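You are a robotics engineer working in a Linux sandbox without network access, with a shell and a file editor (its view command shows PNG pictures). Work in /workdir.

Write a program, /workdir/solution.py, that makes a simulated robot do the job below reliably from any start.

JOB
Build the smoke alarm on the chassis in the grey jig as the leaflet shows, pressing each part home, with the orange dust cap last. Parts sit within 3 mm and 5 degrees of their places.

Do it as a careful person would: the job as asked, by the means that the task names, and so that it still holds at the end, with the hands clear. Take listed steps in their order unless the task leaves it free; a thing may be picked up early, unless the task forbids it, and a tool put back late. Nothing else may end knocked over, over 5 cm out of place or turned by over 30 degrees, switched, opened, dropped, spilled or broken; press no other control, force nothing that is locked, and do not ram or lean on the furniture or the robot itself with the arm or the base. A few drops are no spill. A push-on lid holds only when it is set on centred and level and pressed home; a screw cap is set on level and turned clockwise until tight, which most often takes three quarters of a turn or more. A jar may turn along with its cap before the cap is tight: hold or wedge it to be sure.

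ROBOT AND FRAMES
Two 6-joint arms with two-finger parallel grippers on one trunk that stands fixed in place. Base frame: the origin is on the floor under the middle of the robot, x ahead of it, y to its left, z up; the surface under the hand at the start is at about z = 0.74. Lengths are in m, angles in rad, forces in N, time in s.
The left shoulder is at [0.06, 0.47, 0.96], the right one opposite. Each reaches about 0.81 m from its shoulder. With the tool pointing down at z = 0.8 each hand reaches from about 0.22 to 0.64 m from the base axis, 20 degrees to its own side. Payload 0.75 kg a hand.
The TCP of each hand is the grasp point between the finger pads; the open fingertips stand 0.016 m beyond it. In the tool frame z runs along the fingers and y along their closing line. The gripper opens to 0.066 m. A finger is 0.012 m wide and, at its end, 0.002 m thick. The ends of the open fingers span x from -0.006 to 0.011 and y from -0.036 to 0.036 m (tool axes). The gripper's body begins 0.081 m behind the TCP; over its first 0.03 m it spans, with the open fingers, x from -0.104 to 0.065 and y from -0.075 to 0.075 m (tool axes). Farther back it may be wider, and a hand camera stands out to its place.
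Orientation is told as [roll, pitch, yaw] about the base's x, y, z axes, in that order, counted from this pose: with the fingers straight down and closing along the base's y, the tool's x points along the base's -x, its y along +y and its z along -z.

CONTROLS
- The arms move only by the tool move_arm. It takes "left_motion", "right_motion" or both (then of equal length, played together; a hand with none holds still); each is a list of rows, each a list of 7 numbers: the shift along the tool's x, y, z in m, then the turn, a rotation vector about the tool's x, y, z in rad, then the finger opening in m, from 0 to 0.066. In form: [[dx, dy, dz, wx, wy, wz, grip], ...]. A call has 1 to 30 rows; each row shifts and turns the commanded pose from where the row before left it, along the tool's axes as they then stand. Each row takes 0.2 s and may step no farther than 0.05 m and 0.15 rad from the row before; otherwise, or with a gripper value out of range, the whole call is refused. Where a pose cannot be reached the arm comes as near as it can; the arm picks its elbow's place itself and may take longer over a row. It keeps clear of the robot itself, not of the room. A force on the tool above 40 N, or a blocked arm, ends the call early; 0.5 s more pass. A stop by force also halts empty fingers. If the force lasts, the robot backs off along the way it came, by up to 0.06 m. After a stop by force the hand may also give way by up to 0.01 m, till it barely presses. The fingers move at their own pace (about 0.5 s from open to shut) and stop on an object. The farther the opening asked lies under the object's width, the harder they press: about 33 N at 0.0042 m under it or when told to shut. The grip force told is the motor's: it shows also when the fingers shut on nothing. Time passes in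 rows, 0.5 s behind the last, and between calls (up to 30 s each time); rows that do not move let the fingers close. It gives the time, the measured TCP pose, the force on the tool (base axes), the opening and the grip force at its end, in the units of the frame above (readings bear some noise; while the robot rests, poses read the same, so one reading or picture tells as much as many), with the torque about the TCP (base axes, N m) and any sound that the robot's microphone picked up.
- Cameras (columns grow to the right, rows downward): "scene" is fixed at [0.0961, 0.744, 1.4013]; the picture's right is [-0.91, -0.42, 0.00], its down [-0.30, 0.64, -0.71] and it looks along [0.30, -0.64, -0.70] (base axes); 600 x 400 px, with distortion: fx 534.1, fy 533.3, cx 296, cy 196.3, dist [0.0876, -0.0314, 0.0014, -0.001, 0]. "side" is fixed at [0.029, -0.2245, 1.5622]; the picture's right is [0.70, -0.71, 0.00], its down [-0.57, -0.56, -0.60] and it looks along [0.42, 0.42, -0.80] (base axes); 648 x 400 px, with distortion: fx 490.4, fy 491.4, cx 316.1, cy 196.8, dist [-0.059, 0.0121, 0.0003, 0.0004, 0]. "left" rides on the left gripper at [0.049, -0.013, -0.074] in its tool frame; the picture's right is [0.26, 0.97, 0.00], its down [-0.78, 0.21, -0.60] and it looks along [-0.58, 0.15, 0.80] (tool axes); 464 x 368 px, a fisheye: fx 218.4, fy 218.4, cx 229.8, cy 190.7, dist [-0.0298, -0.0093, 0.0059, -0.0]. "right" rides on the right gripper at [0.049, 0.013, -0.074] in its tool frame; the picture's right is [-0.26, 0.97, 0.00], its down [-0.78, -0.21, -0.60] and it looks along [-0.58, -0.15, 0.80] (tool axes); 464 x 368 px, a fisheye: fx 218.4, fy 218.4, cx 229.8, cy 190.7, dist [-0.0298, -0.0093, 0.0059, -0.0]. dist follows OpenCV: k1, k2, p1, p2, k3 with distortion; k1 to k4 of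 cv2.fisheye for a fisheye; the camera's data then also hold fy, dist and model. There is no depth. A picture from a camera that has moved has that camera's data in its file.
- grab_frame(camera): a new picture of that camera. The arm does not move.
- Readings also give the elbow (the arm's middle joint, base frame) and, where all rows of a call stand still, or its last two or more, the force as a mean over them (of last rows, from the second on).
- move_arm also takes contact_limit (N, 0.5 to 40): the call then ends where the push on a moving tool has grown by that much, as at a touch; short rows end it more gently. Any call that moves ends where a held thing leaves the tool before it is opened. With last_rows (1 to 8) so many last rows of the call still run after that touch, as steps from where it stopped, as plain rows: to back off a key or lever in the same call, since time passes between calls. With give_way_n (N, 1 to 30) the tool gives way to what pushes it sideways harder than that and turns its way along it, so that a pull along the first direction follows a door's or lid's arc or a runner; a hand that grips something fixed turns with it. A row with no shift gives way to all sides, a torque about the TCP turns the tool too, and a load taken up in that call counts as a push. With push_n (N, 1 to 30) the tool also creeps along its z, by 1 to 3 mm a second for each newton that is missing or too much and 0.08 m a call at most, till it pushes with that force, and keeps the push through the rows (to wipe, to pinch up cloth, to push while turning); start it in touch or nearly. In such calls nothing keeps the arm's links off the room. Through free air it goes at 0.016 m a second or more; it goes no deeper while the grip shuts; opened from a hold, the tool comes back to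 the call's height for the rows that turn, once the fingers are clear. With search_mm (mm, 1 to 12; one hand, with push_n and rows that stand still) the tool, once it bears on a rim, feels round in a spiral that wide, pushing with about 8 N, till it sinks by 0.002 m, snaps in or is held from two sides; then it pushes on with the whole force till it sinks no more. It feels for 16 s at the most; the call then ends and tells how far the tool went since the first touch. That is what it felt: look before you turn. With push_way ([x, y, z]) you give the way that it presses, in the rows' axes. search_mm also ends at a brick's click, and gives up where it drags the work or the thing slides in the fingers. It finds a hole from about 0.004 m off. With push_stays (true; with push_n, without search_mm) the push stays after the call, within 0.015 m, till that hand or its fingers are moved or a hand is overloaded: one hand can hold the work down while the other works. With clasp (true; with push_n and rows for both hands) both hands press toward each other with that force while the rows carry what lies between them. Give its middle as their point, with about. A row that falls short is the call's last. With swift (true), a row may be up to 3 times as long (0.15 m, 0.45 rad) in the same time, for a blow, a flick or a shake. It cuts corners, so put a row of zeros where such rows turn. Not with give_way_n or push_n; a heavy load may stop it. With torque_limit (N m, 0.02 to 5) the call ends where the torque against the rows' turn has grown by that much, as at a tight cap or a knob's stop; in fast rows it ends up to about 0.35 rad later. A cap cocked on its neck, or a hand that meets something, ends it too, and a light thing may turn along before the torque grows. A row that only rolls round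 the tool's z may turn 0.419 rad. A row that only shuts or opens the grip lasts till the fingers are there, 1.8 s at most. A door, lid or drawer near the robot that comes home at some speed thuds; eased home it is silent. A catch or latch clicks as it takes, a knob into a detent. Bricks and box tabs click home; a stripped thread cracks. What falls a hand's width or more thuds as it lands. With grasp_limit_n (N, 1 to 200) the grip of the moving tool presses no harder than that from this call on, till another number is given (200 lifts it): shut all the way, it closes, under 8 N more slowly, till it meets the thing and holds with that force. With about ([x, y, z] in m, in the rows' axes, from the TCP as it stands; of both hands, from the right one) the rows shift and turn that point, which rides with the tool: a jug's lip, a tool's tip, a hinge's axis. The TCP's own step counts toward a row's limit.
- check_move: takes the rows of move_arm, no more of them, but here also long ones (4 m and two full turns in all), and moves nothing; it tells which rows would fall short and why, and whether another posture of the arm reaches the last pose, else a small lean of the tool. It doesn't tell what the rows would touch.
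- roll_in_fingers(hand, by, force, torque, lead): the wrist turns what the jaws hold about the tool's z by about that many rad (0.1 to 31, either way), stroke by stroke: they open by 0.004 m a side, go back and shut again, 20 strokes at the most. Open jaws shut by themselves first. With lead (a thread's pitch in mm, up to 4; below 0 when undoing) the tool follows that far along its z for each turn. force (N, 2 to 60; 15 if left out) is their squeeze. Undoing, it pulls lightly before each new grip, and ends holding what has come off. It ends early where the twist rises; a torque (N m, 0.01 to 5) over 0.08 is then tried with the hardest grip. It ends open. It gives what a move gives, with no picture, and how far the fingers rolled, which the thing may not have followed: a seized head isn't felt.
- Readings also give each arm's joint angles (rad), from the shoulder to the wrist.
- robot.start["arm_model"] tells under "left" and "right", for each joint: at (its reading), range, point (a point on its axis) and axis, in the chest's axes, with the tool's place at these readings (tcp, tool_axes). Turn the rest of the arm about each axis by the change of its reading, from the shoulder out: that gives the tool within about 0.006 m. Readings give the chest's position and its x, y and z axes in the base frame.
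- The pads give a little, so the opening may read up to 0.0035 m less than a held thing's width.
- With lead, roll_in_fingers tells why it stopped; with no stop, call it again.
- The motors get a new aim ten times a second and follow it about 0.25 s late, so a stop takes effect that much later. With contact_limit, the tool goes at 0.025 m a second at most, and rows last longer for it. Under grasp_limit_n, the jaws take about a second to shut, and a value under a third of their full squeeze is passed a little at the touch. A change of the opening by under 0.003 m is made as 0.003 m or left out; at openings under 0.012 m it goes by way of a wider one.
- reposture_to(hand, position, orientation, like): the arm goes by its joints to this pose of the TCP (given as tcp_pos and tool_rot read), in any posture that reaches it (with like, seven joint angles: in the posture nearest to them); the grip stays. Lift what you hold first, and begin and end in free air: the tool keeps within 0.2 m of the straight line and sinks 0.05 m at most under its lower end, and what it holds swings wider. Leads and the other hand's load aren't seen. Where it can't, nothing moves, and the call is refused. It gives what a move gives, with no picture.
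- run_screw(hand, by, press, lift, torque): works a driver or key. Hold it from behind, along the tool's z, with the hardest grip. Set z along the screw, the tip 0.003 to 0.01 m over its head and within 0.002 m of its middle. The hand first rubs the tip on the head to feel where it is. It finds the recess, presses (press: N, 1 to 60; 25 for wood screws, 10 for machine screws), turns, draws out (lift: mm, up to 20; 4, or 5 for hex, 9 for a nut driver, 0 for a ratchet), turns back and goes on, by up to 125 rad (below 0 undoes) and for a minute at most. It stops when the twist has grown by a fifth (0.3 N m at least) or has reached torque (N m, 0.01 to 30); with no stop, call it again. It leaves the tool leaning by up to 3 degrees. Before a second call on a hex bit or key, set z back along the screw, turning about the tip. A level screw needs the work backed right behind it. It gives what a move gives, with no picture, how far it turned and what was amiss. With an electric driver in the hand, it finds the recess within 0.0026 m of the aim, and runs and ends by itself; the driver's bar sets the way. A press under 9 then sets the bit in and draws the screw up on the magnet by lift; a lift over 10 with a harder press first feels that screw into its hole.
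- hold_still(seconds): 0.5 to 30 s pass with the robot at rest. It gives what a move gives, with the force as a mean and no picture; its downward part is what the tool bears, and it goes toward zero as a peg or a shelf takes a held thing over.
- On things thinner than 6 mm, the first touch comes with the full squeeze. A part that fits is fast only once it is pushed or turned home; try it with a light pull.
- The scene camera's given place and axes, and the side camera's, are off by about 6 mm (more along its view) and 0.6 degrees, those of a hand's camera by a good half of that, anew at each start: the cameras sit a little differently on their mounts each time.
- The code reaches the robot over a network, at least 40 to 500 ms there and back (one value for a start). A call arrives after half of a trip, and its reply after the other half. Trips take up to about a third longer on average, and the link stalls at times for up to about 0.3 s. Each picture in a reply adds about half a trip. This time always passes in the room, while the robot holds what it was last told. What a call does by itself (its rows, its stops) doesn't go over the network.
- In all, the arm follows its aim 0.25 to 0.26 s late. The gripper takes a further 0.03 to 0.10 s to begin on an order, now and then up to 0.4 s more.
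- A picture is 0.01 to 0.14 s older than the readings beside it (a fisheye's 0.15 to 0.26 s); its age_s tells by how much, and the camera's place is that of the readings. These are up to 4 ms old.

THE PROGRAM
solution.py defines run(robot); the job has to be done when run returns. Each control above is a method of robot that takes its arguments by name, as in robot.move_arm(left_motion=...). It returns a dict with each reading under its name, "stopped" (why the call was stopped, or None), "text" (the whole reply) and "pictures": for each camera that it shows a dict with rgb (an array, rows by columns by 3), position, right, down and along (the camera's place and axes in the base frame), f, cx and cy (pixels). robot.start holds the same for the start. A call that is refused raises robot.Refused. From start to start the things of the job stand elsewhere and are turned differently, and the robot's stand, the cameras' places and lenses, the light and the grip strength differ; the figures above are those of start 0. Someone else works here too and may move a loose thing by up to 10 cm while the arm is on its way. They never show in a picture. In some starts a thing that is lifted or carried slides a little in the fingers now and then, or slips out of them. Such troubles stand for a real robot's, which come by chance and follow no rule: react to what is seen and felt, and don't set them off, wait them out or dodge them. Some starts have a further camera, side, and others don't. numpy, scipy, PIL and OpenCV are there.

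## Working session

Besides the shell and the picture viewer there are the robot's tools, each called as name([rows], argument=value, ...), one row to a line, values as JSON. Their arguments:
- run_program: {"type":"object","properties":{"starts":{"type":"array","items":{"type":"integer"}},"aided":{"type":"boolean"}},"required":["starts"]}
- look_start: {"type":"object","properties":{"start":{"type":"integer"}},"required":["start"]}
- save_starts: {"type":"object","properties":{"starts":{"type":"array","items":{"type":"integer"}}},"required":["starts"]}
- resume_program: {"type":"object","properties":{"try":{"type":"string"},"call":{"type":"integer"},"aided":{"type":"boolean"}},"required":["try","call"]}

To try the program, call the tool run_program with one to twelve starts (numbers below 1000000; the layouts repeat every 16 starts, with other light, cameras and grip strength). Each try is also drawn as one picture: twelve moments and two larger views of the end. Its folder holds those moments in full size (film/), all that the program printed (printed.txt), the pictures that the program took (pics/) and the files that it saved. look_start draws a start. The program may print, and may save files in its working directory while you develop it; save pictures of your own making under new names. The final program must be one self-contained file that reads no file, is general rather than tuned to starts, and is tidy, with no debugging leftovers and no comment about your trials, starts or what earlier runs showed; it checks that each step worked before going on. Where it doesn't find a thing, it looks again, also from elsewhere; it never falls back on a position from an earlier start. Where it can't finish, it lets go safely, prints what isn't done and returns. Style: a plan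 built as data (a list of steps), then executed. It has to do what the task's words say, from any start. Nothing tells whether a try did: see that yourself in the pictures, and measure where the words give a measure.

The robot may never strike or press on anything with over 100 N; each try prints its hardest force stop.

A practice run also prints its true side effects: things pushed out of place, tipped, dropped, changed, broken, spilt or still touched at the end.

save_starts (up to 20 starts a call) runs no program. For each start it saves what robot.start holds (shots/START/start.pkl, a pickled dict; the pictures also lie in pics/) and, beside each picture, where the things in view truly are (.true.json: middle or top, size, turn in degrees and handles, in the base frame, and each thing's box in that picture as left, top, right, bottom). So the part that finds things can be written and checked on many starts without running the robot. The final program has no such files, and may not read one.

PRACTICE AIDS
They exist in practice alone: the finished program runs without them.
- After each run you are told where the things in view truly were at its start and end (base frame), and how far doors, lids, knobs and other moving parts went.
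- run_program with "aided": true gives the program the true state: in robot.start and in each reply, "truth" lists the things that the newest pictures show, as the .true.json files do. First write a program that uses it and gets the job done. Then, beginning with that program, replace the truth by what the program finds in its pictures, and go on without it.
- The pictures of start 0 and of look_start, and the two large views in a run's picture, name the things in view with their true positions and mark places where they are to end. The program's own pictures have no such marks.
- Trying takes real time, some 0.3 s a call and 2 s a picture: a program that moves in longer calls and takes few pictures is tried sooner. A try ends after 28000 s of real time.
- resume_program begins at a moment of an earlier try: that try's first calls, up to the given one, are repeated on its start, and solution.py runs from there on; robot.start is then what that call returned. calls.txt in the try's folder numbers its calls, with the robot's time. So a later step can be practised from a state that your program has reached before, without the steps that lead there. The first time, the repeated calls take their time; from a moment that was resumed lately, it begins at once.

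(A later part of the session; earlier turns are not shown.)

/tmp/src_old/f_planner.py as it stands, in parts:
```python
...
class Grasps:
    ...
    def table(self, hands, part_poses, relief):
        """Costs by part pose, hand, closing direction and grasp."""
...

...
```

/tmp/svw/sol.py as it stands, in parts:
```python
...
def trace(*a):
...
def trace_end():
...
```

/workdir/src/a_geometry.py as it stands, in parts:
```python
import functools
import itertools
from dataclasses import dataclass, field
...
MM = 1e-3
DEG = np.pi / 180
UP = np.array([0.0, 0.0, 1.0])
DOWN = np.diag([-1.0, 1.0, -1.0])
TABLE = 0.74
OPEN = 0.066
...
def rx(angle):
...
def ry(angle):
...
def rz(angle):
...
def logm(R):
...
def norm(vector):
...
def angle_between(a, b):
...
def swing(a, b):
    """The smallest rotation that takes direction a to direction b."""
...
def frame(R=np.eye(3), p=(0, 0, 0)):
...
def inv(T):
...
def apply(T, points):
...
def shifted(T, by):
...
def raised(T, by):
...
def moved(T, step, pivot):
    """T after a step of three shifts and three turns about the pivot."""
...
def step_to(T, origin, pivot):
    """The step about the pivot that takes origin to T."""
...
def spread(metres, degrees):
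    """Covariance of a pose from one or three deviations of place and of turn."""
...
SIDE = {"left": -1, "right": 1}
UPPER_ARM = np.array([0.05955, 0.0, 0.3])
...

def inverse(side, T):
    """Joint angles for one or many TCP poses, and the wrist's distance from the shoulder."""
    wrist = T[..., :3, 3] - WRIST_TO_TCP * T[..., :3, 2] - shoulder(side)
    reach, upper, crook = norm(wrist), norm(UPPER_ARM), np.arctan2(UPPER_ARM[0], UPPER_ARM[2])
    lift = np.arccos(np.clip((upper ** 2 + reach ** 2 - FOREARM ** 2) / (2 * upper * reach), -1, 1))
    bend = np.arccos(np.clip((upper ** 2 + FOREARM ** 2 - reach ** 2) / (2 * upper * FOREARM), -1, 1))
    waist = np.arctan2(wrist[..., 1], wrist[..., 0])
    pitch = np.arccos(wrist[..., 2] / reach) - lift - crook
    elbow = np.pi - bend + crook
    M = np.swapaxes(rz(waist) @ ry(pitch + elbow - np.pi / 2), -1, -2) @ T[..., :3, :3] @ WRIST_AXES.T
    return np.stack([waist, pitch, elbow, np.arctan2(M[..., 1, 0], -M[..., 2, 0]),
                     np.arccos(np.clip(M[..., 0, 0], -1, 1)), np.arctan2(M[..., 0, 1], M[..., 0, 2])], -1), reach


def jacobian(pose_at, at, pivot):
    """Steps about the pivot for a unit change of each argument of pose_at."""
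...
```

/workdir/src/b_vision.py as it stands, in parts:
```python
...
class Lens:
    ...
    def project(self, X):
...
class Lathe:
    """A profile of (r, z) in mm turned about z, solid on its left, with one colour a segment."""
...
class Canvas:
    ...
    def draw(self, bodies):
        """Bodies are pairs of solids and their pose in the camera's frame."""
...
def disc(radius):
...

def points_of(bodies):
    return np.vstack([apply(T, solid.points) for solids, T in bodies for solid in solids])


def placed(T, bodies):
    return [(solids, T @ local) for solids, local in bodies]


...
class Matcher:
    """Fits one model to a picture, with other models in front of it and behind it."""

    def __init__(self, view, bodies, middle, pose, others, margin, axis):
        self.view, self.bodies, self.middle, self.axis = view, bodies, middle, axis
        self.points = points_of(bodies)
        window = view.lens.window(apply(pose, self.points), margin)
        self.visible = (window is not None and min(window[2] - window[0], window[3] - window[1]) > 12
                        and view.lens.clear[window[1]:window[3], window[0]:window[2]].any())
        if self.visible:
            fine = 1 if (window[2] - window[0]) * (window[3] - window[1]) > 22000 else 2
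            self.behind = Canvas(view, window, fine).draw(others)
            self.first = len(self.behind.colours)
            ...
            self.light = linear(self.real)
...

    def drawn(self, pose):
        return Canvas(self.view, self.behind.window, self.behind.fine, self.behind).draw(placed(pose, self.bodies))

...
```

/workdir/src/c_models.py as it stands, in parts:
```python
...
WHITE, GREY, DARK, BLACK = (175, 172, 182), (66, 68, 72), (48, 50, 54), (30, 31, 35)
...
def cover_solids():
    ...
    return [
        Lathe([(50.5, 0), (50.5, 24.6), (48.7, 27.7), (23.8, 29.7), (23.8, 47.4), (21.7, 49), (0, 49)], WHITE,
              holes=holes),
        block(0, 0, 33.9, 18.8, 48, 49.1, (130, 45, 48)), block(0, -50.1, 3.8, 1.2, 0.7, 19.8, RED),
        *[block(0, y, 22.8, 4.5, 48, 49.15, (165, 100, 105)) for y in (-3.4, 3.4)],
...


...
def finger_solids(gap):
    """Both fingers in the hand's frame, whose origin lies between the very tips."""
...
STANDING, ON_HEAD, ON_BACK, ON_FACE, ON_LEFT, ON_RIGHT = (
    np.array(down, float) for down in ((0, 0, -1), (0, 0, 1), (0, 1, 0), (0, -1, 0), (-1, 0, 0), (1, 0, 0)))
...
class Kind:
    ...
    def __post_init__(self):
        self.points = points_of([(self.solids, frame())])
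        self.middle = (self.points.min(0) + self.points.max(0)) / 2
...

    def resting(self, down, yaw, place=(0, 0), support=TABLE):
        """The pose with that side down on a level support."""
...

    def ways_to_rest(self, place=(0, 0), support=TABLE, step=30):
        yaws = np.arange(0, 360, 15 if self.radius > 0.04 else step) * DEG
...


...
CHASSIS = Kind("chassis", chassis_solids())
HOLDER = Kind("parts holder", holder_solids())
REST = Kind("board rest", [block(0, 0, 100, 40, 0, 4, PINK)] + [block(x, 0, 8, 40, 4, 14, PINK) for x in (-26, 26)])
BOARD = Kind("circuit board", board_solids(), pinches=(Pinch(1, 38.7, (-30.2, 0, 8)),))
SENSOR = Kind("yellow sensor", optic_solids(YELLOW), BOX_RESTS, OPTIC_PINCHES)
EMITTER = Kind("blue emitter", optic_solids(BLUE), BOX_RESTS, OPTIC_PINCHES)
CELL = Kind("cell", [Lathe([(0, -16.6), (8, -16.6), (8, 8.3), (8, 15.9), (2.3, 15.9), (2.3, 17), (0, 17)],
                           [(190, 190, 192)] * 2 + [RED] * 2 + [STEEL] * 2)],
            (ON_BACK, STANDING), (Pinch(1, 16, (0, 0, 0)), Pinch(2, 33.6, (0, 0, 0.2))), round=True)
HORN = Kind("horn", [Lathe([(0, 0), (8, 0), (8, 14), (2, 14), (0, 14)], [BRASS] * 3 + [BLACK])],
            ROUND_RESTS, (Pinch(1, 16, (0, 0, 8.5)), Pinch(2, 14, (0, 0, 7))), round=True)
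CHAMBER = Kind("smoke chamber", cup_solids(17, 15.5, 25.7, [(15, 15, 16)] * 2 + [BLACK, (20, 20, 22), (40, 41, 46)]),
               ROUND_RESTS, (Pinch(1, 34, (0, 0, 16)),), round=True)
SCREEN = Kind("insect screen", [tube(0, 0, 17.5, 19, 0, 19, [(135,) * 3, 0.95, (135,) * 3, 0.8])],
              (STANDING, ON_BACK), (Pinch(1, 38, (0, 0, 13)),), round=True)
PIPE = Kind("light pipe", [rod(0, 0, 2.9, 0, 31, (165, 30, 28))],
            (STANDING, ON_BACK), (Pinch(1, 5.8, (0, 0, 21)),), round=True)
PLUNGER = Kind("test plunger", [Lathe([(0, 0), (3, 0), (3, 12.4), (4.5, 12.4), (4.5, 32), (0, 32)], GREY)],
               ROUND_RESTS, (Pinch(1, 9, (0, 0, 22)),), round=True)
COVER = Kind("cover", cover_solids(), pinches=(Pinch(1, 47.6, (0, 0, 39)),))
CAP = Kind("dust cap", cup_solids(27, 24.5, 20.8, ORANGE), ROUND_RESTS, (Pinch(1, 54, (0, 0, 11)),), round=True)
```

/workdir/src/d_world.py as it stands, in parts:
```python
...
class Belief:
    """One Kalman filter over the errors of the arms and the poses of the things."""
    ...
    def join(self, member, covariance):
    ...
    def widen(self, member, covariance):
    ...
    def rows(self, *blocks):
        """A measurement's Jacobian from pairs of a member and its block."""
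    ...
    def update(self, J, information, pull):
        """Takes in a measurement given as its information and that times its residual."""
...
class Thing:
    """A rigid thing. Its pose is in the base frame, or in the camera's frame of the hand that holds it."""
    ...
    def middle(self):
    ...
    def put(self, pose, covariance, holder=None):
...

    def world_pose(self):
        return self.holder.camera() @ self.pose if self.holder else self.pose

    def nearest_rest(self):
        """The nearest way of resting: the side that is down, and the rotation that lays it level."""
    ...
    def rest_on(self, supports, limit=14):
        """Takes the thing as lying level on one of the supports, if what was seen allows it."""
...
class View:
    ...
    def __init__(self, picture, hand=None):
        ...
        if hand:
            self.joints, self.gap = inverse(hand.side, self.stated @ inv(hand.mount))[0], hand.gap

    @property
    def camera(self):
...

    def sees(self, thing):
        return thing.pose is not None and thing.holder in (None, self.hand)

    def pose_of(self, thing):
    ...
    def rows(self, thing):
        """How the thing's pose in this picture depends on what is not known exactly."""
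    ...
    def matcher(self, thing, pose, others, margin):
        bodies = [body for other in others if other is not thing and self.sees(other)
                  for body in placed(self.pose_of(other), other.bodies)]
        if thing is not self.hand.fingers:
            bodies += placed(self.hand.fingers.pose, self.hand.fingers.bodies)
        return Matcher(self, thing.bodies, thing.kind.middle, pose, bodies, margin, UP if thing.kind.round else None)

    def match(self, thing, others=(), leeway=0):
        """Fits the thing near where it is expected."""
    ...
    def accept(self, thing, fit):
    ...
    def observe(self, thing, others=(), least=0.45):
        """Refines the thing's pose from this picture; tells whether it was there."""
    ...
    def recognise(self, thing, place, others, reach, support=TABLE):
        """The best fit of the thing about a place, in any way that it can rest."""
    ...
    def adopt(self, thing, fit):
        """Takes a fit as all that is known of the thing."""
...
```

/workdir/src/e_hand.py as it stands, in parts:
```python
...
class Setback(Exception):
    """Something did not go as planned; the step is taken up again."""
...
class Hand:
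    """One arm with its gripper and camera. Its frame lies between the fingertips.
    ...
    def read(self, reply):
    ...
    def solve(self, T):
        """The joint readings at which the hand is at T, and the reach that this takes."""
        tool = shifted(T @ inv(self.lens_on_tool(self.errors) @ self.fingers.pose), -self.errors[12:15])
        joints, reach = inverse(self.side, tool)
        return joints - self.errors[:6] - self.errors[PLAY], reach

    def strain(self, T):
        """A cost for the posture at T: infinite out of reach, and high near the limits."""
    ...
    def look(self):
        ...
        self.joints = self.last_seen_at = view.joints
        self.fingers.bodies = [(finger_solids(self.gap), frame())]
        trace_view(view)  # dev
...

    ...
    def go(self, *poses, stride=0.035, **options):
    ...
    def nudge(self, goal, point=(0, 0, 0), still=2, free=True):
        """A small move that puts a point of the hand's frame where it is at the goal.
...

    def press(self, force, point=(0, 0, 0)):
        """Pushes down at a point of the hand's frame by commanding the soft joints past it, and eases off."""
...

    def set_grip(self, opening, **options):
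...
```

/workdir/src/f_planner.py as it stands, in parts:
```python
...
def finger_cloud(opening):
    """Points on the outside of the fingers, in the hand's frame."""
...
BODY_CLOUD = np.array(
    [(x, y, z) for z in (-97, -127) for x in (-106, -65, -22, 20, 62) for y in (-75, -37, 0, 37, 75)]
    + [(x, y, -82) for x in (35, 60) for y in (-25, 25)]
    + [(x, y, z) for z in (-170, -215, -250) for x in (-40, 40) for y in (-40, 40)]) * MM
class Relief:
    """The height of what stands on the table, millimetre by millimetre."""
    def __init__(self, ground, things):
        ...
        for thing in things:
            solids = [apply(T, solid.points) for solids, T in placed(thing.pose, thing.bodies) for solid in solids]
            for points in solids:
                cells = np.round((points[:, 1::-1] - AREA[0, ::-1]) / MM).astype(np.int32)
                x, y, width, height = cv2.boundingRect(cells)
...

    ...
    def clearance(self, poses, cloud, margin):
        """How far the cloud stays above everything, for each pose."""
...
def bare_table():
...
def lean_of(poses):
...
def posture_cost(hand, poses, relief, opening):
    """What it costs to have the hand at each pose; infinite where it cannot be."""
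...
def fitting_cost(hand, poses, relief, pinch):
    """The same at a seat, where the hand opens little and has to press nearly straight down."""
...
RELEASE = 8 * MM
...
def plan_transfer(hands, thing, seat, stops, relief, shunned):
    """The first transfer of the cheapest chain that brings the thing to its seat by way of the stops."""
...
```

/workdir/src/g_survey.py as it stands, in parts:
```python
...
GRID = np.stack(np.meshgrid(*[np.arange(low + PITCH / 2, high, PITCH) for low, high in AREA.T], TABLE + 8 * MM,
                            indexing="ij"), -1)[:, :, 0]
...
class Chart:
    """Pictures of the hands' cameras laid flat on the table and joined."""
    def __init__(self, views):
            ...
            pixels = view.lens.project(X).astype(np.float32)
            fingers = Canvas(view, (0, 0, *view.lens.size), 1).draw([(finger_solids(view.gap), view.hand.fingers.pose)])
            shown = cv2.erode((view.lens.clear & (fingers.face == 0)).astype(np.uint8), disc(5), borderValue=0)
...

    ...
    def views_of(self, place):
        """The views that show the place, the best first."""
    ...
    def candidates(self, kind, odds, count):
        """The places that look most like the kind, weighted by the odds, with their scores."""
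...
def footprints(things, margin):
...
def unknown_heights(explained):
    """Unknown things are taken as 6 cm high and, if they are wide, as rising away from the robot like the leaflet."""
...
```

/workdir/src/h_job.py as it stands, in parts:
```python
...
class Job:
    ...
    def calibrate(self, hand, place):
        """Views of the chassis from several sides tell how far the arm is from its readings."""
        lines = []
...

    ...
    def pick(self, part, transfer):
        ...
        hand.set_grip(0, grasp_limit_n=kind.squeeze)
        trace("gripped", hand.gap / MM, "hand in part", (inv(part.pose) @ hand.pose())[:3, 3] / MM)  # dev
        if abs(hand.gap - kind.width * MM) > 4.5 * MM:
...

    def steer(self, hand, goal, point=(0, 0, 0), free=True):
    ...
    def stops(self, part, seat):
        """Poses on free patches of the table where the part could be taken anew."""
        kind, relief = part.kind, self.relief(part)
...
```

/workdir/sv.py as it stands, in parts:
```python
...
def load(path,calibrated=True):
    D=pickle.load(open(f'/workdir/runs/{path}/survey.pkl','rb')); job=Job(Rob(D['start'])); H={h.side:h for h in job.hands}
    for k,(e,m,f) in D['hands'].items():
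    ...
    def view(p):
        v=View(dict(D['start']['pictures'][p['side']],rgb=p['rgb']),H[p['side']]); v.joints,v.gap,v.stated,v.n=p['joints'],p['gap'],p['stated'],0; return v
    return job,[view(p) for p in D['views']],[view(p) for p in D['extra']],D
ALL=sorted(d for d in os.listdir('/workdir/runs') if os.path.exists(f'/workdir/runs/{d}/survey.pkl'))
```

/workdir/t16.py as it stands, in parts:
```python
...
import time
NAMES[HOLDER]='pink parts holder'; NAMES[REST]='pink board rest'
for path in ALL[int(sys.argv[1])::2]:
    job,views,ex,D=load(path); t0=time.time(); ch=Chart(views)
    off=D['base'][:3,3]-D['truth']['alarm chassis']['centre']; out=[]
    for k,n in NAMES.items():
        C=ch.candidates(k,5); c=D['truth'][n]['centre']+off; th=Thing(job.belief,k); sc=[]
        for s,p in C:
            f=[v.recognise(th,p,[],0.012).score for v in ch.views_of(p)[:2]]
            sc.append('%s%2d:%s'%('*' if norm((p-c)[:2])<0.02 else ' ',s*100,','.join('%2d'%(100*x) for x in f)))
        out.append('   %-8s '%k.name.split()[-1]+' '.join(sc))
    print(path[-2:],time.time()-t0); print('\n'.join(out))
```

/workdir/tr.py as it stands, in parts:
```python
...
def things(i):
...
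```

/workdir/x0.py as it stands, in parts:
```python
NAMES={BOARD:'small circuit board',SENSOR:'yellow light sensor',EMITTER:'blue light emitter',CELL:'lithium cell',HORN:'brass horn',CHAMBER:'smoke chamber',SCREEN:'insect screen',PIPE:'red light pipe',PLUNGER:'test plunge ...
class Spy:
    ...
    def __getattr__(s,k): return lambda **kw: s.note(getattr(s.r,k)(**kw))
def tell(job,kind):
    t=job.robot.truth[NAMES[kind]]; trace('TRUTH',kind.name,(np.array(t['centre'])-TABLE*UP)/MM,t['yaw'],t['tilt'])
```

```bash
cd /workdir && python - <<'E'
def sub(f,a,b,n=1):
    s=open(f).read(); assert a in s,(f,a); open(f,'w').write(s.replace(a,b,n))
B='src/b_vision.py'
sub(B,'''def points_of(bodies):
    return np.vstack([apply(T, solid.points) for solids, T in bodies for solid in solids])


def placed(T, bodies):
    return [(solids, T @ local) for solids, local in bodies]
''','''def points_of(solids):
    return np.vstack([solid.points for solid in solids])
''')
sub(B,'''view, bodies, middle, pose, others, margin, axis):
        self.view, self.bodies, self.middle, self.axis = view, bodies, middle, axis
        self.points = points_of(bodies)''','''view, solids, middle, pose, others, margin, axis):
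        self.view, self.solids, self.middle, self.axis = view, solids, middle, axis
        self.points = points_of(solids)''')
sub(B,'draw(placed(pose, self.bodies))','draw([(self.solids, pose)])',2)
sub('src/c_models.py','points_of([(self.solids, frame())])','points_of(self.solids)')
sub('src/c_models.py','''        Lathe([(50.5, 0), (50.5, 24.6), (48.7, 27.7), (23.8, 29.7), (23.8, 47.4), (21.7, 49), (0, 49)], WHITE,
              holes=holes),
''','''        Lathe([(50.5, 0), (50.5, 24.6), (48.7, 27.7), (23.8, 29.7)], WHITE, holes=holes),
        Lathe([(23.8, 29.7), (23.8, 47.4), (21.7, 49), (0, 49)], WHITE),
''')
D='src/d_world.py'
sub(D,'''        bodies = [body for other in others if other is not thing and self.sees(other)
                  for body in placed(self.pose_of(other), other.bodies)]
        if thing is not self.hand.fingers:
            bodies += placed(self.hand.fingers.pose, self.hand.fingers.bodies)
        return Matcher(self, thing.bodies,''','''        bodies = [(other.solids, self.pose_of(other)) for other in others if other is not thing and self.sees(other)]
        if thing is not self.hand.fingers:
            bodies.append((self.fingers, self.hand.fingers.pose))
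        return Matcher(self, thing.solids,''')
sub(D,'''            self.joints, self.gap = inverse(hand.side, self.stated @ inv(hand.mount))[0], hand.gap
''','''            self.joints = inverse(hand.side, self.stated @ inv(hand.mount))[0]
            self.fingers = finger_solids(hand.gap)
''')
sub(D,'''    def world_pose(self):''','''    def tie(self, carrier, pose, covariance):
        """Takes the thing as fixed to its carrier, at about that pose."""
        self.put(pose, spread(0.1, 30))
        lever = jacobian(lambda step: moved(carrier.pose, step, carrier.middle), np.zeros(6), self.middle)
        self.belief.update(self.belief.rows((self, np.eye(6)), (carrier, -lever)), np.linalg.inv(covariance), np.zeros(6))

    def world_pose(self):''')
sub('src/e_hand.py','self.fingers.bodies = [(finger_solids(self.gap), frame())]','self.fingers.solids = view.fingers')
sub('src/e_hand.py','joints, reach = inverse(self.side, tool)','joints, reach = inverse(self.side, tool, 0.599)')
sub('src/a_geometry.py','def inverse(side, T):','def inverse(side, T, longest=1.0):')
sub('src/a_geometry.py','''    reach, upper, crook = norm(wrist), norm(UPPER_ARM), np.arctan2(UPPER_ARM[0], UPPER_ARM[2])
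''','''    reach, upper, crook = np.minimum(norm(wrist), longest), norm(UPPER_ARM), np.arctan2(UPPER_ARM[0], UPPER_ARM[2])
''')
sub('src/a_geometry.py','np.arccos(wrist[..., 2] / reach)','np.arccos(wrist[..., 2] / norm(wrist))')
sub('src/f_planner.py','''            solids = [apply(T, solid.points) for solids, T in placed(thing.pose, thing.bodies) for solid in solids]
            for points in solids:
''','''            for solid in thing.kind.solids:
                points = apply(thing.pose, solid.points)
''')
sub('src/g_survey.py','finger_solids(view.gap)','view.fingers')
sub('sv.py',"v.joints,v.gap,v.stated,v.n=p['joints'],p['gap'],p['stated'],0","v.joints,v.fingers,v.stated,v.n=p['joints'],finger_solids(p['gap']),p['stated'],0")
sub('sv.py','job=Job(','job=Fitter(')
E
rm src/h_job.py
cat > src/h_bench.py <<'E'
from g_survey import *  # dev

# ---------------------------------------------------------------- the bench, and moving over it


class Bench:
    """What stands where, and the ways of the hands between it all."""

    def __init__(self, robot, kinds):
        self.belief = Belief()
        self.hands = [Hand(robot, self.belief, side) for side in SIDE]
        self.things = {kind: Thing(self.belief, kind) for kind in (CHASSIS, HOLDER, REST, *kinds)}
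        self.base, self.fixtures = self.things[CHASSIS], [self.things[HOLDER], self.things[REST]]
        self.parts = [self.things[kind] for kind in kinds]
        for fixture in self.fixtures:
            fixture.solids = fixture.solids[1:]
        self.ground = bare_table() + 0.07
        self.open_table = self.explained = None
        self.parked = set()

    def standing(self):
        return [thing for thing in self.things.values() if thing.pose is not None and not thing.holder]

    def near(self, point, distance=0.06):
        """The things that may show beside the point in a picture."""
        return ([thing for thing in self.standing() if norm(thing.middle - point) < distance + thing.kind.radius]
                + [hand.held for hand in self.hands if hand.held])

    def relief(self, without=None):
        return Relief(self.ground, [thing for thing in self.standing() if thing is not without])

    def explain(self, things):
        """Strikes the things off the map of what is unknown."""
        self.explained = self.explained | footprints(things, 0.014)
        self.ground = unknown_heights(self.explained)

    def clear_along(self, hand, path, relief, margin):
        poses = np.array([hand.pose(q) for q in path])
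        cloud = finger_cloud(hand.gap)
        if hand.held:
            cloud = np.vstack([cloud, apply(hand.in_hand(), hand.held.kind.points)])
        return min(relief.clearance(poses, cloud, margin).min(), relief.clearance(poses, BODY_CLOUD, 20).min())

    def travel(self, hand, goal):
        """Goes up as far as the way needs, across, and down to the goal."""
        for other in self.hands:
            if other is not hand:
                self.park(other)
        self.parked.discard(hand)
        relief, start = self.relief(), hand.pose()
        for height in np.arange(min(start[2, 3], goal[2, 3]), TABLE + 0.25, 0.01):
            first, second = (raised(T, max(height - T[2, 3], 0)) for T in (start, goal))
            begin = hand.solve(first)[0]
            if self.clear_along(hand, [begin] + hand.line(begin, second, 0.012), relief, 15) > 0.016:
                break
        way = [first] * int(first[2, 3] > start[2, 3] + MM) + [second] * int(second[2, 3] > goal[2, 3] + MM)
        hand.go(*way, goal, still=2)

    def park(self, hand):
        if hand not in self.parked:
            start = hand.pose()
            rest = frame(rz(SIDE[hand.side] * 0.3) @ DOWN, (0.33, -SIDE[hand.side] * 0.40, 0.96))
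            hand.go(raised(start, max(TABLE + 0.11 - start[2, 3], 0.002)), rest, still=0)
            self.parked.add(hand)

    def viewpoint(self, hands, point, distance, unlike=()):
        """The best hand and pose to see the point from, along none of the given lines of sight."""
        spin, lean = np.meshgrid(np.arange(0, 360, 15) * DEG, np.arange(-45, 46, 7.5) * DEG)
        R = (rz(spin) @ ry(lean) @ DOWN).reshape(-1, 3, 3)
        poses = frame(R, point - R @ [0.004 + 0.25 * distance, 0, distance])
        relief, options = self.relief(), []
        room = np.minimum(relief.clearance(poses, finger_cloud(OPEN), 15), relief.clearance(poses, BODY_CLOUD, 25))
        for hand in hands:
            sight = point - (poses @ inv(hand.fingers.pose))[:, :3, 3]
            sight /= norm(sight)[:, None]
            cost = hand.strain(poses) + (np.arccos(-sight[:, 2]) / (35 * DEG)) ** 2 + 0.5 * (lean.ravel() / 0.5) ** 2
            cost += 0.4 * norm(hand.solve(poses)[0] - hand.joints) + (hand in self.parked)
            cost[room < 0.014] = np.inf
            for line in unlike:
                cost += 6 * np.maximum(1 - np.arccos(np.clip(sight @ line, -1, 1)) / (40 * DEG), 0)
            options.append((cost.min(), hand, poses[cost.argmin()]))
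        cost, hand, pose = min(options, key=lambda option: option[0])
        if np.isfinite(cost):
            return hand, pose
        if distance > 0.3:
            raise Setback("there is no room to look")
        return self.viewpoint(hands, point, distance + 0.025, unlike)

    def look_at(self, point, distance, hands=None, unlike=()):
        hand, pose = self.viewpoint(hands or self.hands, point, distance, unlike)
        hand.grip = OPEN
        self.travel(hand, pose)
        return hand.look()
E
cat > src/i_scout.py <<'E'
from h_bench import *  # dev

# ---------------------------------------------------------------- finding things

SWEEP = [(0.32, 0.36), (0.56, 0.36), (0.56, 0.12), (0.32, 0.12), (0.32, -0.34), (0.56, -0.34), (0.56, -0.11), (0.32, -0.11)]


class Scout(Bench):
    def sweep(self, points, distance):
        """Pictures from above the points, each taken by the hand of its side."""
        views = []
        for x, y in points:
            with contextlib.suppress(Setback):
                views.append(self.look_at(np.array([x, y, TABLE]), distance, [self.hands[int(y < 0)]]))
        if not views:
            raise Setback("the hands could not look about")
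        return views

    def survey(self):
        """Measures the fingers and the arms' errors, and finds everything on the table."""
        for hand in self.hands:
            self.park(hand)
            for opening in (0.02, 0.04, OPEN):
                hand.set_grip(opening)
                hand.look().observe(hand.fingers, least=0.3)
        views = self.sweep(SWEEP, 0.2)
        chart = Chart(views)
        self.ground = unknown_heights(chart.bare)
        self.explained = chart.bare
        if not any(self.find_chassis(place) for _, place in chart.candidates(CHASSIS, self.ground[::2, ::2] < TABLE + 0.1, 3)):
            raise Setback("the chassis was not found")
        for hand in sorted(self.hands, key=lambda hand: hand in self.parked):
            self.calibrate(hand)
        trace_survey(self, views)  # dev
        self.take_stock(Chart(views))

    def find_chassis(self, place):
        self.base.pose = None
        view = self.look_at(place, 0.16)
        fit = view.recognise(self.base, place, [], 0.05)
        if fit.score > 0.55:
            view.adopt(self.base, fit)
            self.base.rest_on([TABLE], np.inf)
            self.explain([self.base])
        return fit.score > 0.55

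    def calibrate(self, hand):
        """Views of the chassis from several sides tell how far the arm is from its readings."""
        lines, good = [], 0
        for distance in (0.15, 0.11, 0.08, 0.11, 0.13, 0.09):
            view = self.look_at(self.base.middle, distance, [hand], lines)
            lines.append(view.sight(self.base.middle))
            good += view.observe(self.base, least=0.55)
            if good == 4:
                return
        raise Setback(f"the {hand.side} hand's camera did not make out the chassis")

    def odds(self):
        """Where a part may lie: about the chassis, and not on what stands tall."""
        far = np.maximum(norm(GRID - self.base.middle) - 0.35, 0)
        return np.exp(-(far / 0.15) ** 2) * (self.ground[::2, ::2] < TABLE + 0.065) * (GRID[..., 0] > 0.19)

    def support(self, kind, place):
        """The height of what a part of that kind would lie on."""
        under = [thing for thing in self.standing() if thing.fitted or thing not in self.parts]
        offsets = np.random.default_rng(0).normal(0, 0.45 * kind.radius, (200, 2))
        return np.percentile(Relief(bare_table(), under).height(place[:2] + offsets, 0), 60)

    def take_stock(self, chart):
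        """Gives each thing the place on the chart that fits it best, the large ones first."""
        self.open_table = self.explained = chart.bare
        self.explain([self.base])
        odds = self.odds()
        for fixture in self.fixtures:
            score, pose = chart.fixture(fixture.kind, odds * ~footprints(self.standing(), 0))
            trace("fixture", fixture.name, score, pose[:2, 3] / MM, np.arctan2(pose[1, 0], pose[0, 0]) / DEG)  # dev
            if score > (0.35 if fixture.kind is HOLDER else 0.48):
                fixture.put(pose, spread(2 * MM, 1))
        for least in (0.3, 0.1):
            for part in sorted((part for part in self.parts if part.pose is None), key=lambda part: -part.kind.radius):
                taken = footprints([thing for thing in self.standing() if thing not in self.fixtures], 0.004)
                found = [(score * fit.score, view, fit)
                         for score, place in chart.candidates(part.kind, odds * ~taken, 3)
                         for view in chart.views_of(place)[:2]
                         for fit in [view.recognise(part, place, self.near(place), 0.012, self.support(part.kind, place))]]
                score, view, fit = max(found, key=lambda option: option[0], default=(0, None, None))
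                if score > least:
                    view.adopt(part, fit)
                    part.rest_on([self.support(part.kind, part.middle)], np.inf)
                    trace("stock", part.name, score, part.middle / MM)  # dev
        self.explain(self.standing())

    def examine(self, part, place):
        """Takes the part's pose about a place, from two sides; tells whether it is there."""
        kind, distance = part.kind, 0.035 + 0.8 * part.kind.radius
        view = self.look_at(place, distance + 0.015)
        others = [thing for thing in self.near(place) if thing.identified or thing not in self.parts
                  or norm(thing.middle - place) > 0.012]
        self.observe_alarm(view, place)
        support = self.support(kind, place)
        fit = view.recognise(part, place, others, 0.025, support)
        if part.identified and part.pose is not None:
            followed = view.match(part, others)
            fit = followed if followed.score > fit.score - 0.05 else fit
        if fit.score < 0.45:
            return False
        place = apply(view.camera @ fit.pose, kind.middle)
        for rival in self.parts:
            if not (part.identified or rival.identified or rival is part) and abs(np.log(rival.kind.radius / kind.radius)) < 0.16:
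                rival_fit = view.recognise(rival, place, others, 0.003, support)
                if rival_fit.score > fit.score + 0.02:
                    part.pose = None if rival.pose is None else kind.resting(kind.rests[0], 0, rival.middle)
                    view.adopt(rival, rival_fit)
                    trace("RIVAL", part.name, fit.score, rival.name, rival_fit.score)  # dev
                    return False
        view.adopt(part, fit)
        view = self.look_at(part.middle, distance, [view.hand], [view.sight(part.middle)])
        self.observe_alarm(view, part.middle)
        if not view.observe(part, others):
            return False
        if support < TABLE + 0.016:
            part.rest_on([TABLE, TABLE + 6 * MM])
        part.identified = True
        self.explain([part])
        trace_truth(self, part)  # dev
        return True

    def observe_alarm(self, view, place):
        """Refines the poses of the chassis and of the large parts on it, if the picture is of that place."""
        if norm(place - self.base.middle) < 0.07:
            covered = self.things[COVER].fitted
            for thing in (self.base, self.things[COVER if covered else BOARD]):
                if thing is self.base or thing.fitted:
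                    view.observe(thing, self.near(self.base.middle, 0.03), least=0.4)

    def find(self, part):
        """Looks for the part where it was, then round that place, then all over the table."""
        last = self.base.middle if part.pose is None else part.middle
        if any(part.pose is not None and self.examine(part, part.middle) for _ in range(2)):
            return
        part.pose = None
        around = last[:2] + 0.06 * np.array([(-1, 0), (0.5, 0.87), (0.5, -0.87)])
        for points, distance in ((around, 0.16), (SWEEP, 0.2), (np.add(SWEEP, (0.04, -0.06)), 0.15)):
            chart = Chart(self.sweep(points, distance))
            others = [thing for thing in self.standing() if thing not in self.fixtures]
            odds = self.odds() * (1 - 0.4 * footprints(others, 0.004))
            for score, place in chart.candidates(part.kind, odds, 3):
                trace("search", part.name, score, place / MM)  # dev
                if score > 0.3 and self.examine(part, place):
                    return
                part.pose = None
        raise Setback(f"the {part.name} was not found")
E
cat > src/j_fitter.py <<'E'
from i_scout import *  # dev

# ---------------------------------------------------------------- the plan


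@dataclass
class Step:
    """One part to fit, with its lengths in mm.

    The seat is in the carrier's frame. The part meets its socket `travel` above the seat and is above
    all that it goes over from `clear` on. It is pressed at `top`, by fingertips `straddle` apart.
    """
    kind: Kind
    carrier: Kind
    seat: tuple
    travel: float
    clear: float
    top: tuple
    straddle: float = 0
    lying: bool = False
    pressed_in_hand: bool = True

    def __post_init__(self):
        self.seat = frame(rx(-np.pi / 2 * self.lying), np.array(self.seat) * MM)
        self.travel, self.clear, self.straddle = self.travel * MM, self.clear * MM, self.straddle * MM
        self.top = np.array(self.top) * MM


PLAN = [
    Step(BOARD, CHASSIS, (0, 0, 20.6), travel=9, clear=9, top=(0, 0, 5.5), pressed_in_hand=False),
    Step(SENSOR, BOARD, (0, -6.74, 1.6), travel=4, clear=4, top=(0, 0, 16)),
    Step(EMITTER, BOARD, (0, 6.74, 1.6), travel=4, clear=14, top=(0, 0, 16)),
    Step(CELL, BOARD, (-30.2, 0, 10.7), travel=9, clear=12, top=(0, -8, 0), lying=True),
    Step(HORN, BOARD, (30.3, 0, 1.6), travel=4, clear=4, top=(0, 0, 14)),
    Step(CHAMBER, BOARD, (0, 0, 1.6), travel=4, clear=17, top=(0, 0, 25.7)),
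    Step(SCREEN, CHAMBER, (0, 0, 1.6), travel=24.5, clear=24.5, top=(0, 0, 19), straddle=34.5),
    Step(PIPE, CHASSIS, (19.55, -33.85, 17.9), travel=11.5, clear=11.5, top=(0, 0, 31)),
    Step(PLUNGER, CHASSIS, (-19.55, -33.85, 17.9), travel=11.5, clear=11.5, top=(0, 0, 32)),
    Step(COVER, CHASSIS, (0, 0, 17.4), travel=7, clear=33, top=(0, 0, 49)),
    Step(CAP, COVER, (0, 0, 30), travel=19, clear=19, top=(0, 0, 20.8)),
]

# ---------------------------------------------------------------- taking parts and fitting them

SLIDE = spread([MM, 0.15 * MM, MM], [1, 4, 1])
AIMS = np.array([(0, 0), (0, 0), (0.9, 0), (-0.9, 0), (0, 0.9), (0, -0.9)]) * MM


class Fitter(Scout):
    def __init__(self, robot):
        super().__init__(robot, [step.kind for step in PLAN])
        self.shunned, self.pressed = [], False

    def seat(self, step):
        return self.things[step.carrier].pose @ step.seat

    def offset(self, step):
        """The part's shift from its seat in the base's axes, and the angle between them."""
        pose, seat = self.things[step.kind].world_pose(), self.seat(step)
        angle = angle_between(pose[:3, 2], seat[:3, 2]) if step.kind.round else norm(logm(pose[:3, :3] @ seat[:3, :3].T))
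        return pose[:3, 3] - seat[:3, 3], angle

    def sits(self, step, slack=1.0):
        """Whether the part is in its socket, though perhaps not yet home."""
        if self.things[step.kind].pose is None:
            return False
        shift, angle = self.offset(step)
        return norm(shift[:2]) < 2.5 * MM * slack and abs(shift[2]) < 5 * MM * slack and angle < 8 * DEG * slack

    # Taking and setting down

    def pick(self, part, transfer):
        hand, pinch = transfer.hand, transfer.pinch

        def aim(height=0.0):
            return raised(part.pose @ transfer.grasp, height)

        def watch():
            if not hand.look().observe(part, self.near(part.middle)):
                raise Setback(f"the {part.name} is not where it was")

        hand.grip = pinch.opening
        top = apply(part.pose, part.kind.points)[:, 2].max() - aim()[2, 3]
        self.travel(hand, aim(top + 0.025))
        watch()
        hand.steer(aim(top + 0.006))
        watch()
        self.shunned.append(aim())
        hand.arrive(aim(), 1.2 * MM)
        hand.look().observe(part, self.near(part.middle))
        hand.arrive(aim(), 1.2 * MM)
        hand.set_grip(0)
        trace("gripped", hand.gap / MM, "hand in part", (inv(part.pose) @ hand.pose())[:3, 3] / MM, (aim()[:3, 3] - hand.pose()[:3, 3]) / MM, "lean", lean_of(hand.pose()) / DEG)  # dev
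        hand.pinch = pinch
        if not hand.grips():
            raise Setback(f"the fingers missed the {part.name}")
        hand.take(part)
        hand.look().observe(part, self.near(hand.pose()[:3, 3]))
        hand.go(raised(hand.pose(), 0.03), stride=0.01)
        self.check_hold(hand, hand.look(), anew=True)
        self.shunned.pop()

    def check_hold(self, hand, view, anew=False):
        """Makes sure that the part is still in the fingers, and follows it if it has slid."""
        part, others = hand.held, self.near(hand.pose()[:3, 3])
        if not hand.grips():
            raise Setback(f"the {part.name} has left the fingers")
        for slide in hand.in_camera(SLIDE), hand.in_camera(12 * SLIDE):
            fit = view.match(part, others, slide)
            if fit.score >= 0.35:
                before, after = (view.lens.project(apply(T, part.kind.points)) for T in (part.pose, fit.pose))
                slid = np.median(norm(after - before)) > 1.6
                if slid:
                    self.belief.widen(part, slide)
                if slid or anew:
                    view.accept(part, fit)
                trace("in hand", "SLID" * int(slid), np.median(norm(after - before)), apply(hand.in_hand(), hand.pinch.point) / MM, hand.in_hand()[:3, 2], hand.gap / MM)  # dev
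                return
        raise Setback(f"the {part.name} has turned in the fingers")

    def release(self, hand):
        part = hand.held
        hand.let_go(spread(MM, 2))
        hand.set_grip(hand.pinch.width + RELEASE)
        top = apply(part.pose, part.kind.points)[:, 2].max()
        hand.go(raised(hand.pose(), max(top - hand.pose()[2, 3], 0) + 0.02), stride=0.008, free=False)

    def put_down(self, hand, stops):
        """Sets the held part down at the easiest of the stops."""
        stops = np.concatenate([hand.held.kind.alike(stop) for stop in stops])
        cost = posture_cost(hand, hand.pose_for(stops), self.relief(), hand.pinch.width + RELEASE)
        if not cost.min() < 50:
            raise Setback(f"there is no place for the {hand.held.name}")
        stop = stops[cost.argmin()]
        self.travel(hand, raised(hand.pose_for(stop), 0.02))
        with contextlib.suppress(Setback):
            self.check_hold(hand, hand.look())
        hand.go(raised(hand.pose_for(stop), 0.006), stride=0.008)
        hand.steer(raised(hand.pose_for(stop), -MM), hand.in_hand()[:3, 3], free=False)
        self.release(hand)

    def stops(self, part, downs):
        """Poses on free patches of the table where the part could be taken anew."""
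        kind, room = part.kind, int(part.kind.radius / MM)
        bare = cv2.erode(self.open_table.astype(np.uint8), disc(room / 4 + 6)) > 0
        spots = GRID[::6, ::6][bare[::6, ::6]]
        spots = spots[(np.abs(spots - (0.42, self.base.middle[1], TABLE)) < (0.16, 0.24, 1)).all(1)]
        spots = spots[self.relief(part).height(spots, room + 18) < TABLE + MM]
        chosen = list(spots[np.argsort(norm(spots - (0.33, 0, TABLE)))[:1]])
        while 0 < len(chosen) < min(9, len(spots)):
            chosen.append(spots[norm(spots[:, None] - chosen).min(1).argmax()])
        return [kind.resting(np.array(down), yaw, spot) for spot in chosen for down in set(map(tuple, downs))
                for yaw in ([0] if kind.round and down[2] else np.arange(0, 360, 22.5) * DEG)]

    def fetch(self, step):
        """Picks the part up, and sets it down again at a stop if it cannot go in as it is held."""
        part = self.things[step.kind]
        stops = self.stops(part, [part.nearest_rest()[0], part.kind.rests[0], STANDING])
        transfer = plan_transfer(self.hands, part, self.seat(step), stops, self.relief(part), self.shunned)
        if transfer is None:
            raise Setback(f"no hand can take the {part.name}")
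        self.pick(part, transfer)
        if transfer.stop is not None:
            self.put_down(transfer.hand, [transfer.stop])

    # Fitting

    def insert(self, hand, step):
        """Lowers the held part into its socket, trying about the spot if it lands on the rim, and lets go."""
        seats = step.kind.alike(self.seat(step))
        cost = fitting_cost(hand, hand.pose_for(seats), self.relief(), hand.pinch)
        trace("fitting cost", cost.min(), "lean", lean_of(hand.pose_for(seats[cost.argmin()])) / DEG)  # dev
        if not cost.min() < 100:
            raise Setback(f"the {step.kind.name} cannot go in as it is held")
        spin = inv(self.seat(step)) @ seats[cost.argmin()]

        def aim(height, aside=(0, 0)):
            return shifted(hand.pose_for(self.seat(step) @ spin), (*aside, height))

        def foot():
            return hand.in_hand()[:3, 3]

        def watch():
            view = hand.look()
            self.observe_alarm(view, self.base.middle)
            self.check_hold(hand, view)
            trace("OFFSET", self.offset(step)[0] / MM, self.offset(step)[1] / DEG, hand.snapped)  # dev
            return self.offset(step)

        self.travel(hand, aim(step.clear + 0.02))
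        watch()
        hand.steer(aim(step.clear + 0.007), foot())
        watch()
        for aside in AIMS:
            height = step.travel + 3.5 * MM
            for _ in range(6):
                hand.steer(aim(height, aside), foot())
                shift, angle = watch()
                if norm(shift[:2] - aside) < 0.4 * MM and shift[2] < step.travel + 4 * MM and angle < 1.5 * DEG:
                    break
                height = np.clip(shift[2], step.travel + 1.5 * MM, step.travel + 2.5 * MM) - 0.2 * MM
            trace("DESCEND", aside / MM)  # dev
            hand.nudge(aim(step.travel - 3.5 * MM, aside), foot(), free=False)
            shift, _ = watch()
            if shift[2] < max(step.travel - 1.5 * MM, 5.5 * MM):
                hand.nudge(raised(hand.pose(), -shift[2] - 2 * MM), foot(), free=False)
                for force in (10, 22) if step.pressed_in_hand else (4,):
                    if not hand.snapped:
                        hand.press(force, foot())
                shift, _ = watch()
                if hand.snapped or shift[2] < (3 * MM if step.travel < 5 * MM else step.travel - 3 * MM):
                    self.pressed = False
                    return self.release(hand)
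            hand.nudge(raised(hand.pose(), step.travel + 4 * MM - shift[2]), foot(), free=False)
            watch()
        raise Setback(f"the {step.kind.name} does not go in")

    def press_home(self, step):
        """Presses on the part with the fingertips, harder and harder until it snaps."""
        part = self.things[step.kind]
        spin, lean = np.meshgrid(np.arange(0, 360, 15) * DEG, np.arange(-30, 31, 5) * DEG)
        poses = frame(rz(spin) @ ry(lean) @ DOWN, apply(part.pose, step.top) + 2 * MM * UP).reshape(-1, 4, 4)
        relief = self.relief(part)
        cost = np.array([posture_cost(hand, poses, relief, step.straddle) + 3 * (lean.ravel() / 0.3) ** 2
                         + 0.2 * norm(hand.solve(poses)[0] - hand.joints) for hand in self.hands])
        index, best = np.unravel_index(cost.argmin(), cost.shape)
        hand = self.hands[index]

        def aim(height):
            return frame(poses[best, :3, :3], apply(part.pose, step.top) + height * UP)

        hand.grip = step.straddle
        self.travel(hand, aim(0.016))
        self.observe_alarm(hand.look(), self.base.middle)
        hand.arrive(aim(0.008), 0.8 * MM)
        hand.nudge(aim(-0.002), free=False)
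        self.pressed = True
        for force in (14, 22, 30):
            if not hand.snapped:
                hand.press(force)
                trace("tip at", (hand.pose()[:3, 3] - aim(0)[:3, 3]) / MM, hand.snapped)  # dev
        hand.go(raised(hand.pose(), 0.03), stride=0.01, free=False)

    def settle(self, step):
        """Notes the part as fast, and takes its exact place if others go on it."""
        part, seats = self.things[step.kind], step.kind.alike(self.seat(step))
        part.fitted = True
        part.tie(self.things[step.carrier], seats[0], spread([0.6 * MM, 0.6 * MM, 0.2 * MM], [0.2, 0.2, 1.5]))

    def recover(self):
        """Gets the hands clear, and sets down what one of them still holds."""
        for hand in self.hands:
            if hand in self.parked:
                continue
            hand.set_grip(hand.grip)
            if hand.held and not hand.grips():
                hand.let_go(spread(8 * MM, 20))
            if not hand.held and hand.grip == 0 and hand.gap > 2 * MM:
                hand.set_grip(hand.gap + RELEASE)
            hand.go(raised(hand.pose(), max(TABLE + 0.07 - hand.pose()[2, 3], 0.01)), stride=0.01, free=False)
            if hand.held:
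                self.put_down(hand, self.stops(hand.held, hand.held.kind.rests[:2]))

    def advance(self, step):
        """Makes the one move that the part's state calls for."""
        part = self.things[step.kind]
        if part.holder:
            return self.insert(part.holder, step)
        self.find(part)
        if self.sits(step) and not self.pressed:
            return self.press_home(step)
        if not self.is_home(step):
            for hand in self.hands:
                hand.snapped = False
            self.fetch(step)

    def is_home(self, step):
        if self.pressed and self.sits(step): return True  # dev
        return (any(hand.snapped for hand in self.hands) and not self.things[step.kind].holder
                and self.sits(step, slack=1.6))

    def fit(self, step):
        self.shunned, self.pressed = [], False
        for hand in self.hands:
            hand.snapped = False
        self.persist(lambda: self.advance(step), lambda: self.is_home(step), 14)
        self.settle(step)
        trace("DONE", step.kind.name, [hand.snapped for hand in self.hands]); trace_truth(self, self.things[step.kind])  # dev

    def persist(self, move, done, tries):
        """Repeats a move until it has done its work, recovering from each setback."""
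        reason = "it took too many moves"
        for _ in range(tries):
            try:
                move()
            except Setback as setback:
                reason = setback
                trace("SETBACK", setback)  # dev
                with contextlib.suppress(Setback):
                    self.recover()
            if done():
                return
        raise Setback(reason)

    def withdraw(self):
        """Leaves the hands empty and clear."""
        with contextlib.suppress(Setback):
            if any(hand.held for hand in self.hands):
                self.recover()
        for hand in self.hands:
            with contextlib.suppress(Setback):
                if hand.held:
                    self.release(hand)
                self.park(hand)


def run(robot):
    robot = Spy(robot)  # dev
    fitter = Fitter(robot)
    try:
        fitter.persist(fitter.survey, lambda: fitter.open_table is not None, 3)
        for step in dev_plan(fitter, PLAN):
            fitter.fit(step)
    except Setback as reason:
        print(f"Stopped, because {reason}. Not fitted:", ", ".join(p.name for p in fitter.parts if not p.fitted))
    fitter.withdraw()
    trace_end()  # dev
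E
python - <<'E'
def sub(f,a,b,n=1):
    s=open(f).read(); assert a in s,(f,a); open(f,'w').write(s.replace(a,b,n))
sub('src/a_geometry.py','import functools\n','import contextlib\nimport functools\n')
sub('src/c_models.py','''    def ways_to_rest(''','''    def alike(self, pose):
        """The poses that are all one to the part."""
        return pose @ frame(rz(np.arange(0, 360, 7.5 if self.round else 360) * DEG))

    def ways_to_rest(''')
sub('src/d_world.py','''    def sees(self, thing):''','''    def sight(self, point):
        return (point - self.camera[:3, 3]) / norm(point - self.camera[:3, 3])

    def sees(self, thing):''')
sub('src/e_hand.py','''    def press(self''','''    def steer(self, goal, point=(0, 0, 0), free=True):
        step = step_to(goal, self.pose(), apply(self.pose(), point))
        if norm(step[:2]) > 4 * MM or norm(step[3:5]) > 1.3 * DEG:
            self.go(goal, stride=0.006, still=2, free=free)
        else:
            self.nudge(goal, point, free=free)

    def arrive(self, goal, tolerance):
        for _ in range(3):
            if norm(self.pose()[:3, 3] - goal[:3, 3]) > tolerance:
                self.steer(goal)

    def press(self''')
open('src/e_hand.py','a').write('''
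    def grips(self):
        return max(self.pinch.width - 4.5 * MM, 1.2 * MM) < self.gap < self.pinch.width + 2.5 * MM

    def in_camera(self, covariance):
        axes = np.kron(np.eye(2), self.fingers.pose[:3, :3])
        return axes @ covariance @ axes.T

    def take(self, part):
        """Notes the part as held: the pads have squared it and pushed it to their middle."""
        pose, closing = inv(self.pose()) @ part.pose, np.eye(3)[1]
        across = pose[:3, self.pinch.axis]
        if part.kind.round and self.pinch.axis != 2:
            across = closing - pose[:3, 2] * pose[1, 2]
        pinched = apply(pose, self.pinch.point)
        pose = moved(pose, np.r_[0, -pinched[1], 0, logm(swing(across * np.sign(across[1]), closing))], pinched)
        part.put(self.fingers.pose @ pose, self.in_camera(spread([MM, 0.4 * MM, MM], [1.5, 3, 1.5])), self)
        self.held = part

    def let_go(self, covariance):
        part, self.held = self.held, None
        part.put(part.world_pose(), covariance)

    def in_hand(self):
        return inv(self.fingers.pose) @ self.held.pose

    def pose_for(self, target):
        """Where the hand has to be for what it holds to be at the target."""
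        return target @ inv(self.in_hand())
''')
s=open('x0.py').read()
s=s[:s.index('def tell(')]+'''NAMES[HOLDER]='pink parts holder'; NAMES[REST]='pink board rest'
def trace_truth(job,part):
    T=job.hands[0].robot.truth; t=T.get(NAMES[part.kind]); c=T.get('alarm chassis')
    if not(t and c): return trace('est',part.name,(part.middle-TABLE*UP)/MM,part.pose[:3,2])
    off=job.base.pose[:3,3]-c['centre']; off[2]=0
    trace('TRUTH',part.name,(np.array(t['centre'])-TABLE*UP)/MM,t['yaw'],t['tilt'],'est-truth',(part.middle-off-t['centre'])/MM,'z axis',part.pose[:3,2])
def trace_survey(job,views):
    pack=lambda v:dict(side=v.hand.side,rgb=v.rgb,joints=v.joints,gap=OPEN,stated=v.stated); R=job.hands[0].robot
    pickle.dump(dict(start={k:v for k,v in R.start.items() if k!='truth'},views=[pack(v) for v in views],extra=[],hands={h.side:(h.errors,h.mount,h.fingers.pose) for h in job.hands},cov=job.belief.covariance,base=job.base.pose,truth=R.truth),open('survey.pkl','wb'))
def dev_plan(job,plan): return plan
'''
open('x0.py','w').write(s)
E
cat > t20.py <<'E'
"take_stock + plans offline"
from sv import *
import time,tr
for path in [p for p in ALL if p>=sys.argv[2]][int(sys.argv[1])::2]:
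    job,views,ex,D=load(path); t0=time.time(); job.base.put(D['base'],spread(.0003,.1)); TT=tr.things(int(path.split('start')[1])%16); TT.update(D['truth'])
    job.take_stock(Chart(views)); off=D['base'][:3,3]-TT['alarm chassis']['centre']; off[2]=0; o=[]
    for k,th in job.things.items():
        if k is CHASSIS: continue
        t=TT[NAMES[k]]
        o.append(k.name.split()[-1][:4]+(' NONE' if th.pose is None else ' %.0f'%(norm(th.middle-off-t['centre'])/MM)+('/%.0f'%((np.arctan2(th.pose[1,0],th.pose[0,0])/DEG-t['yaw']+180)%360-180) if k in(HOLDER,REST) else '')))
    print(path[4:],*o,'%.0fs'%(time.time()-t0),flush=True)
E
python t20.py 0 0 > o1.txt 2>&1 & python t20.py 1 0 > o2.txt 2>&1; wait; cat o1.txt o2.txt
```

```text
start16 hold 3/0 rest NONE boar 14 sens 2 emit 7 cell 3 horn 3 cham 4 scre 3 pipe 5 plun 3 cove 1 cap 1 43s
start18 hold 1/-0 rest 5/-180 boar 1 sens 1 emit 2 cell 2 horn 1 cham 573 scre 1 pipe 4 plun 3 cove 2 cap 3 42s
start20 hold 1/-1 rest 5/-180 boar 8 sens 0 emit 2 cell 1 horn 1 cham 4 scre 2 pipe 4 plun 6 cove 1 cap 2 44s
start24 hold 2/0 rest 3/-180 boar 3 sens 68 emit 3 cell 4 horn 7 cham 4 scre 1 pipe 2 plun 4 cove 3 cap 4 54s
start17 hold 2/0 rest 3/-180 boar 9 sens 5 emit 4 cell 5 horn 4 cham 5 scre 5 pipe 5 plun 4 cove 4 cap 4 41s
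start19 hold 2/0 rest 1/-180 boar 1 sens 1 emit 3 cell 3 horn 2 cham 3 scre 2 pipe 3 plun 2 cove 3 cap 1 40s
start21 hold 2/0 rest NONE boar 15 sens 200 emit 1 cell 1 horn 204 cham 2 scre 2 pipe 4 plun 2 cove 4 cap 4 41s
start25 hold 1/-1 rest 3/179 boar 1 sens 150 emit 2 cell 5 horn 147 cham 2 scre 10 pipe 6 plun 3 cove 2 cap 2 57s
```

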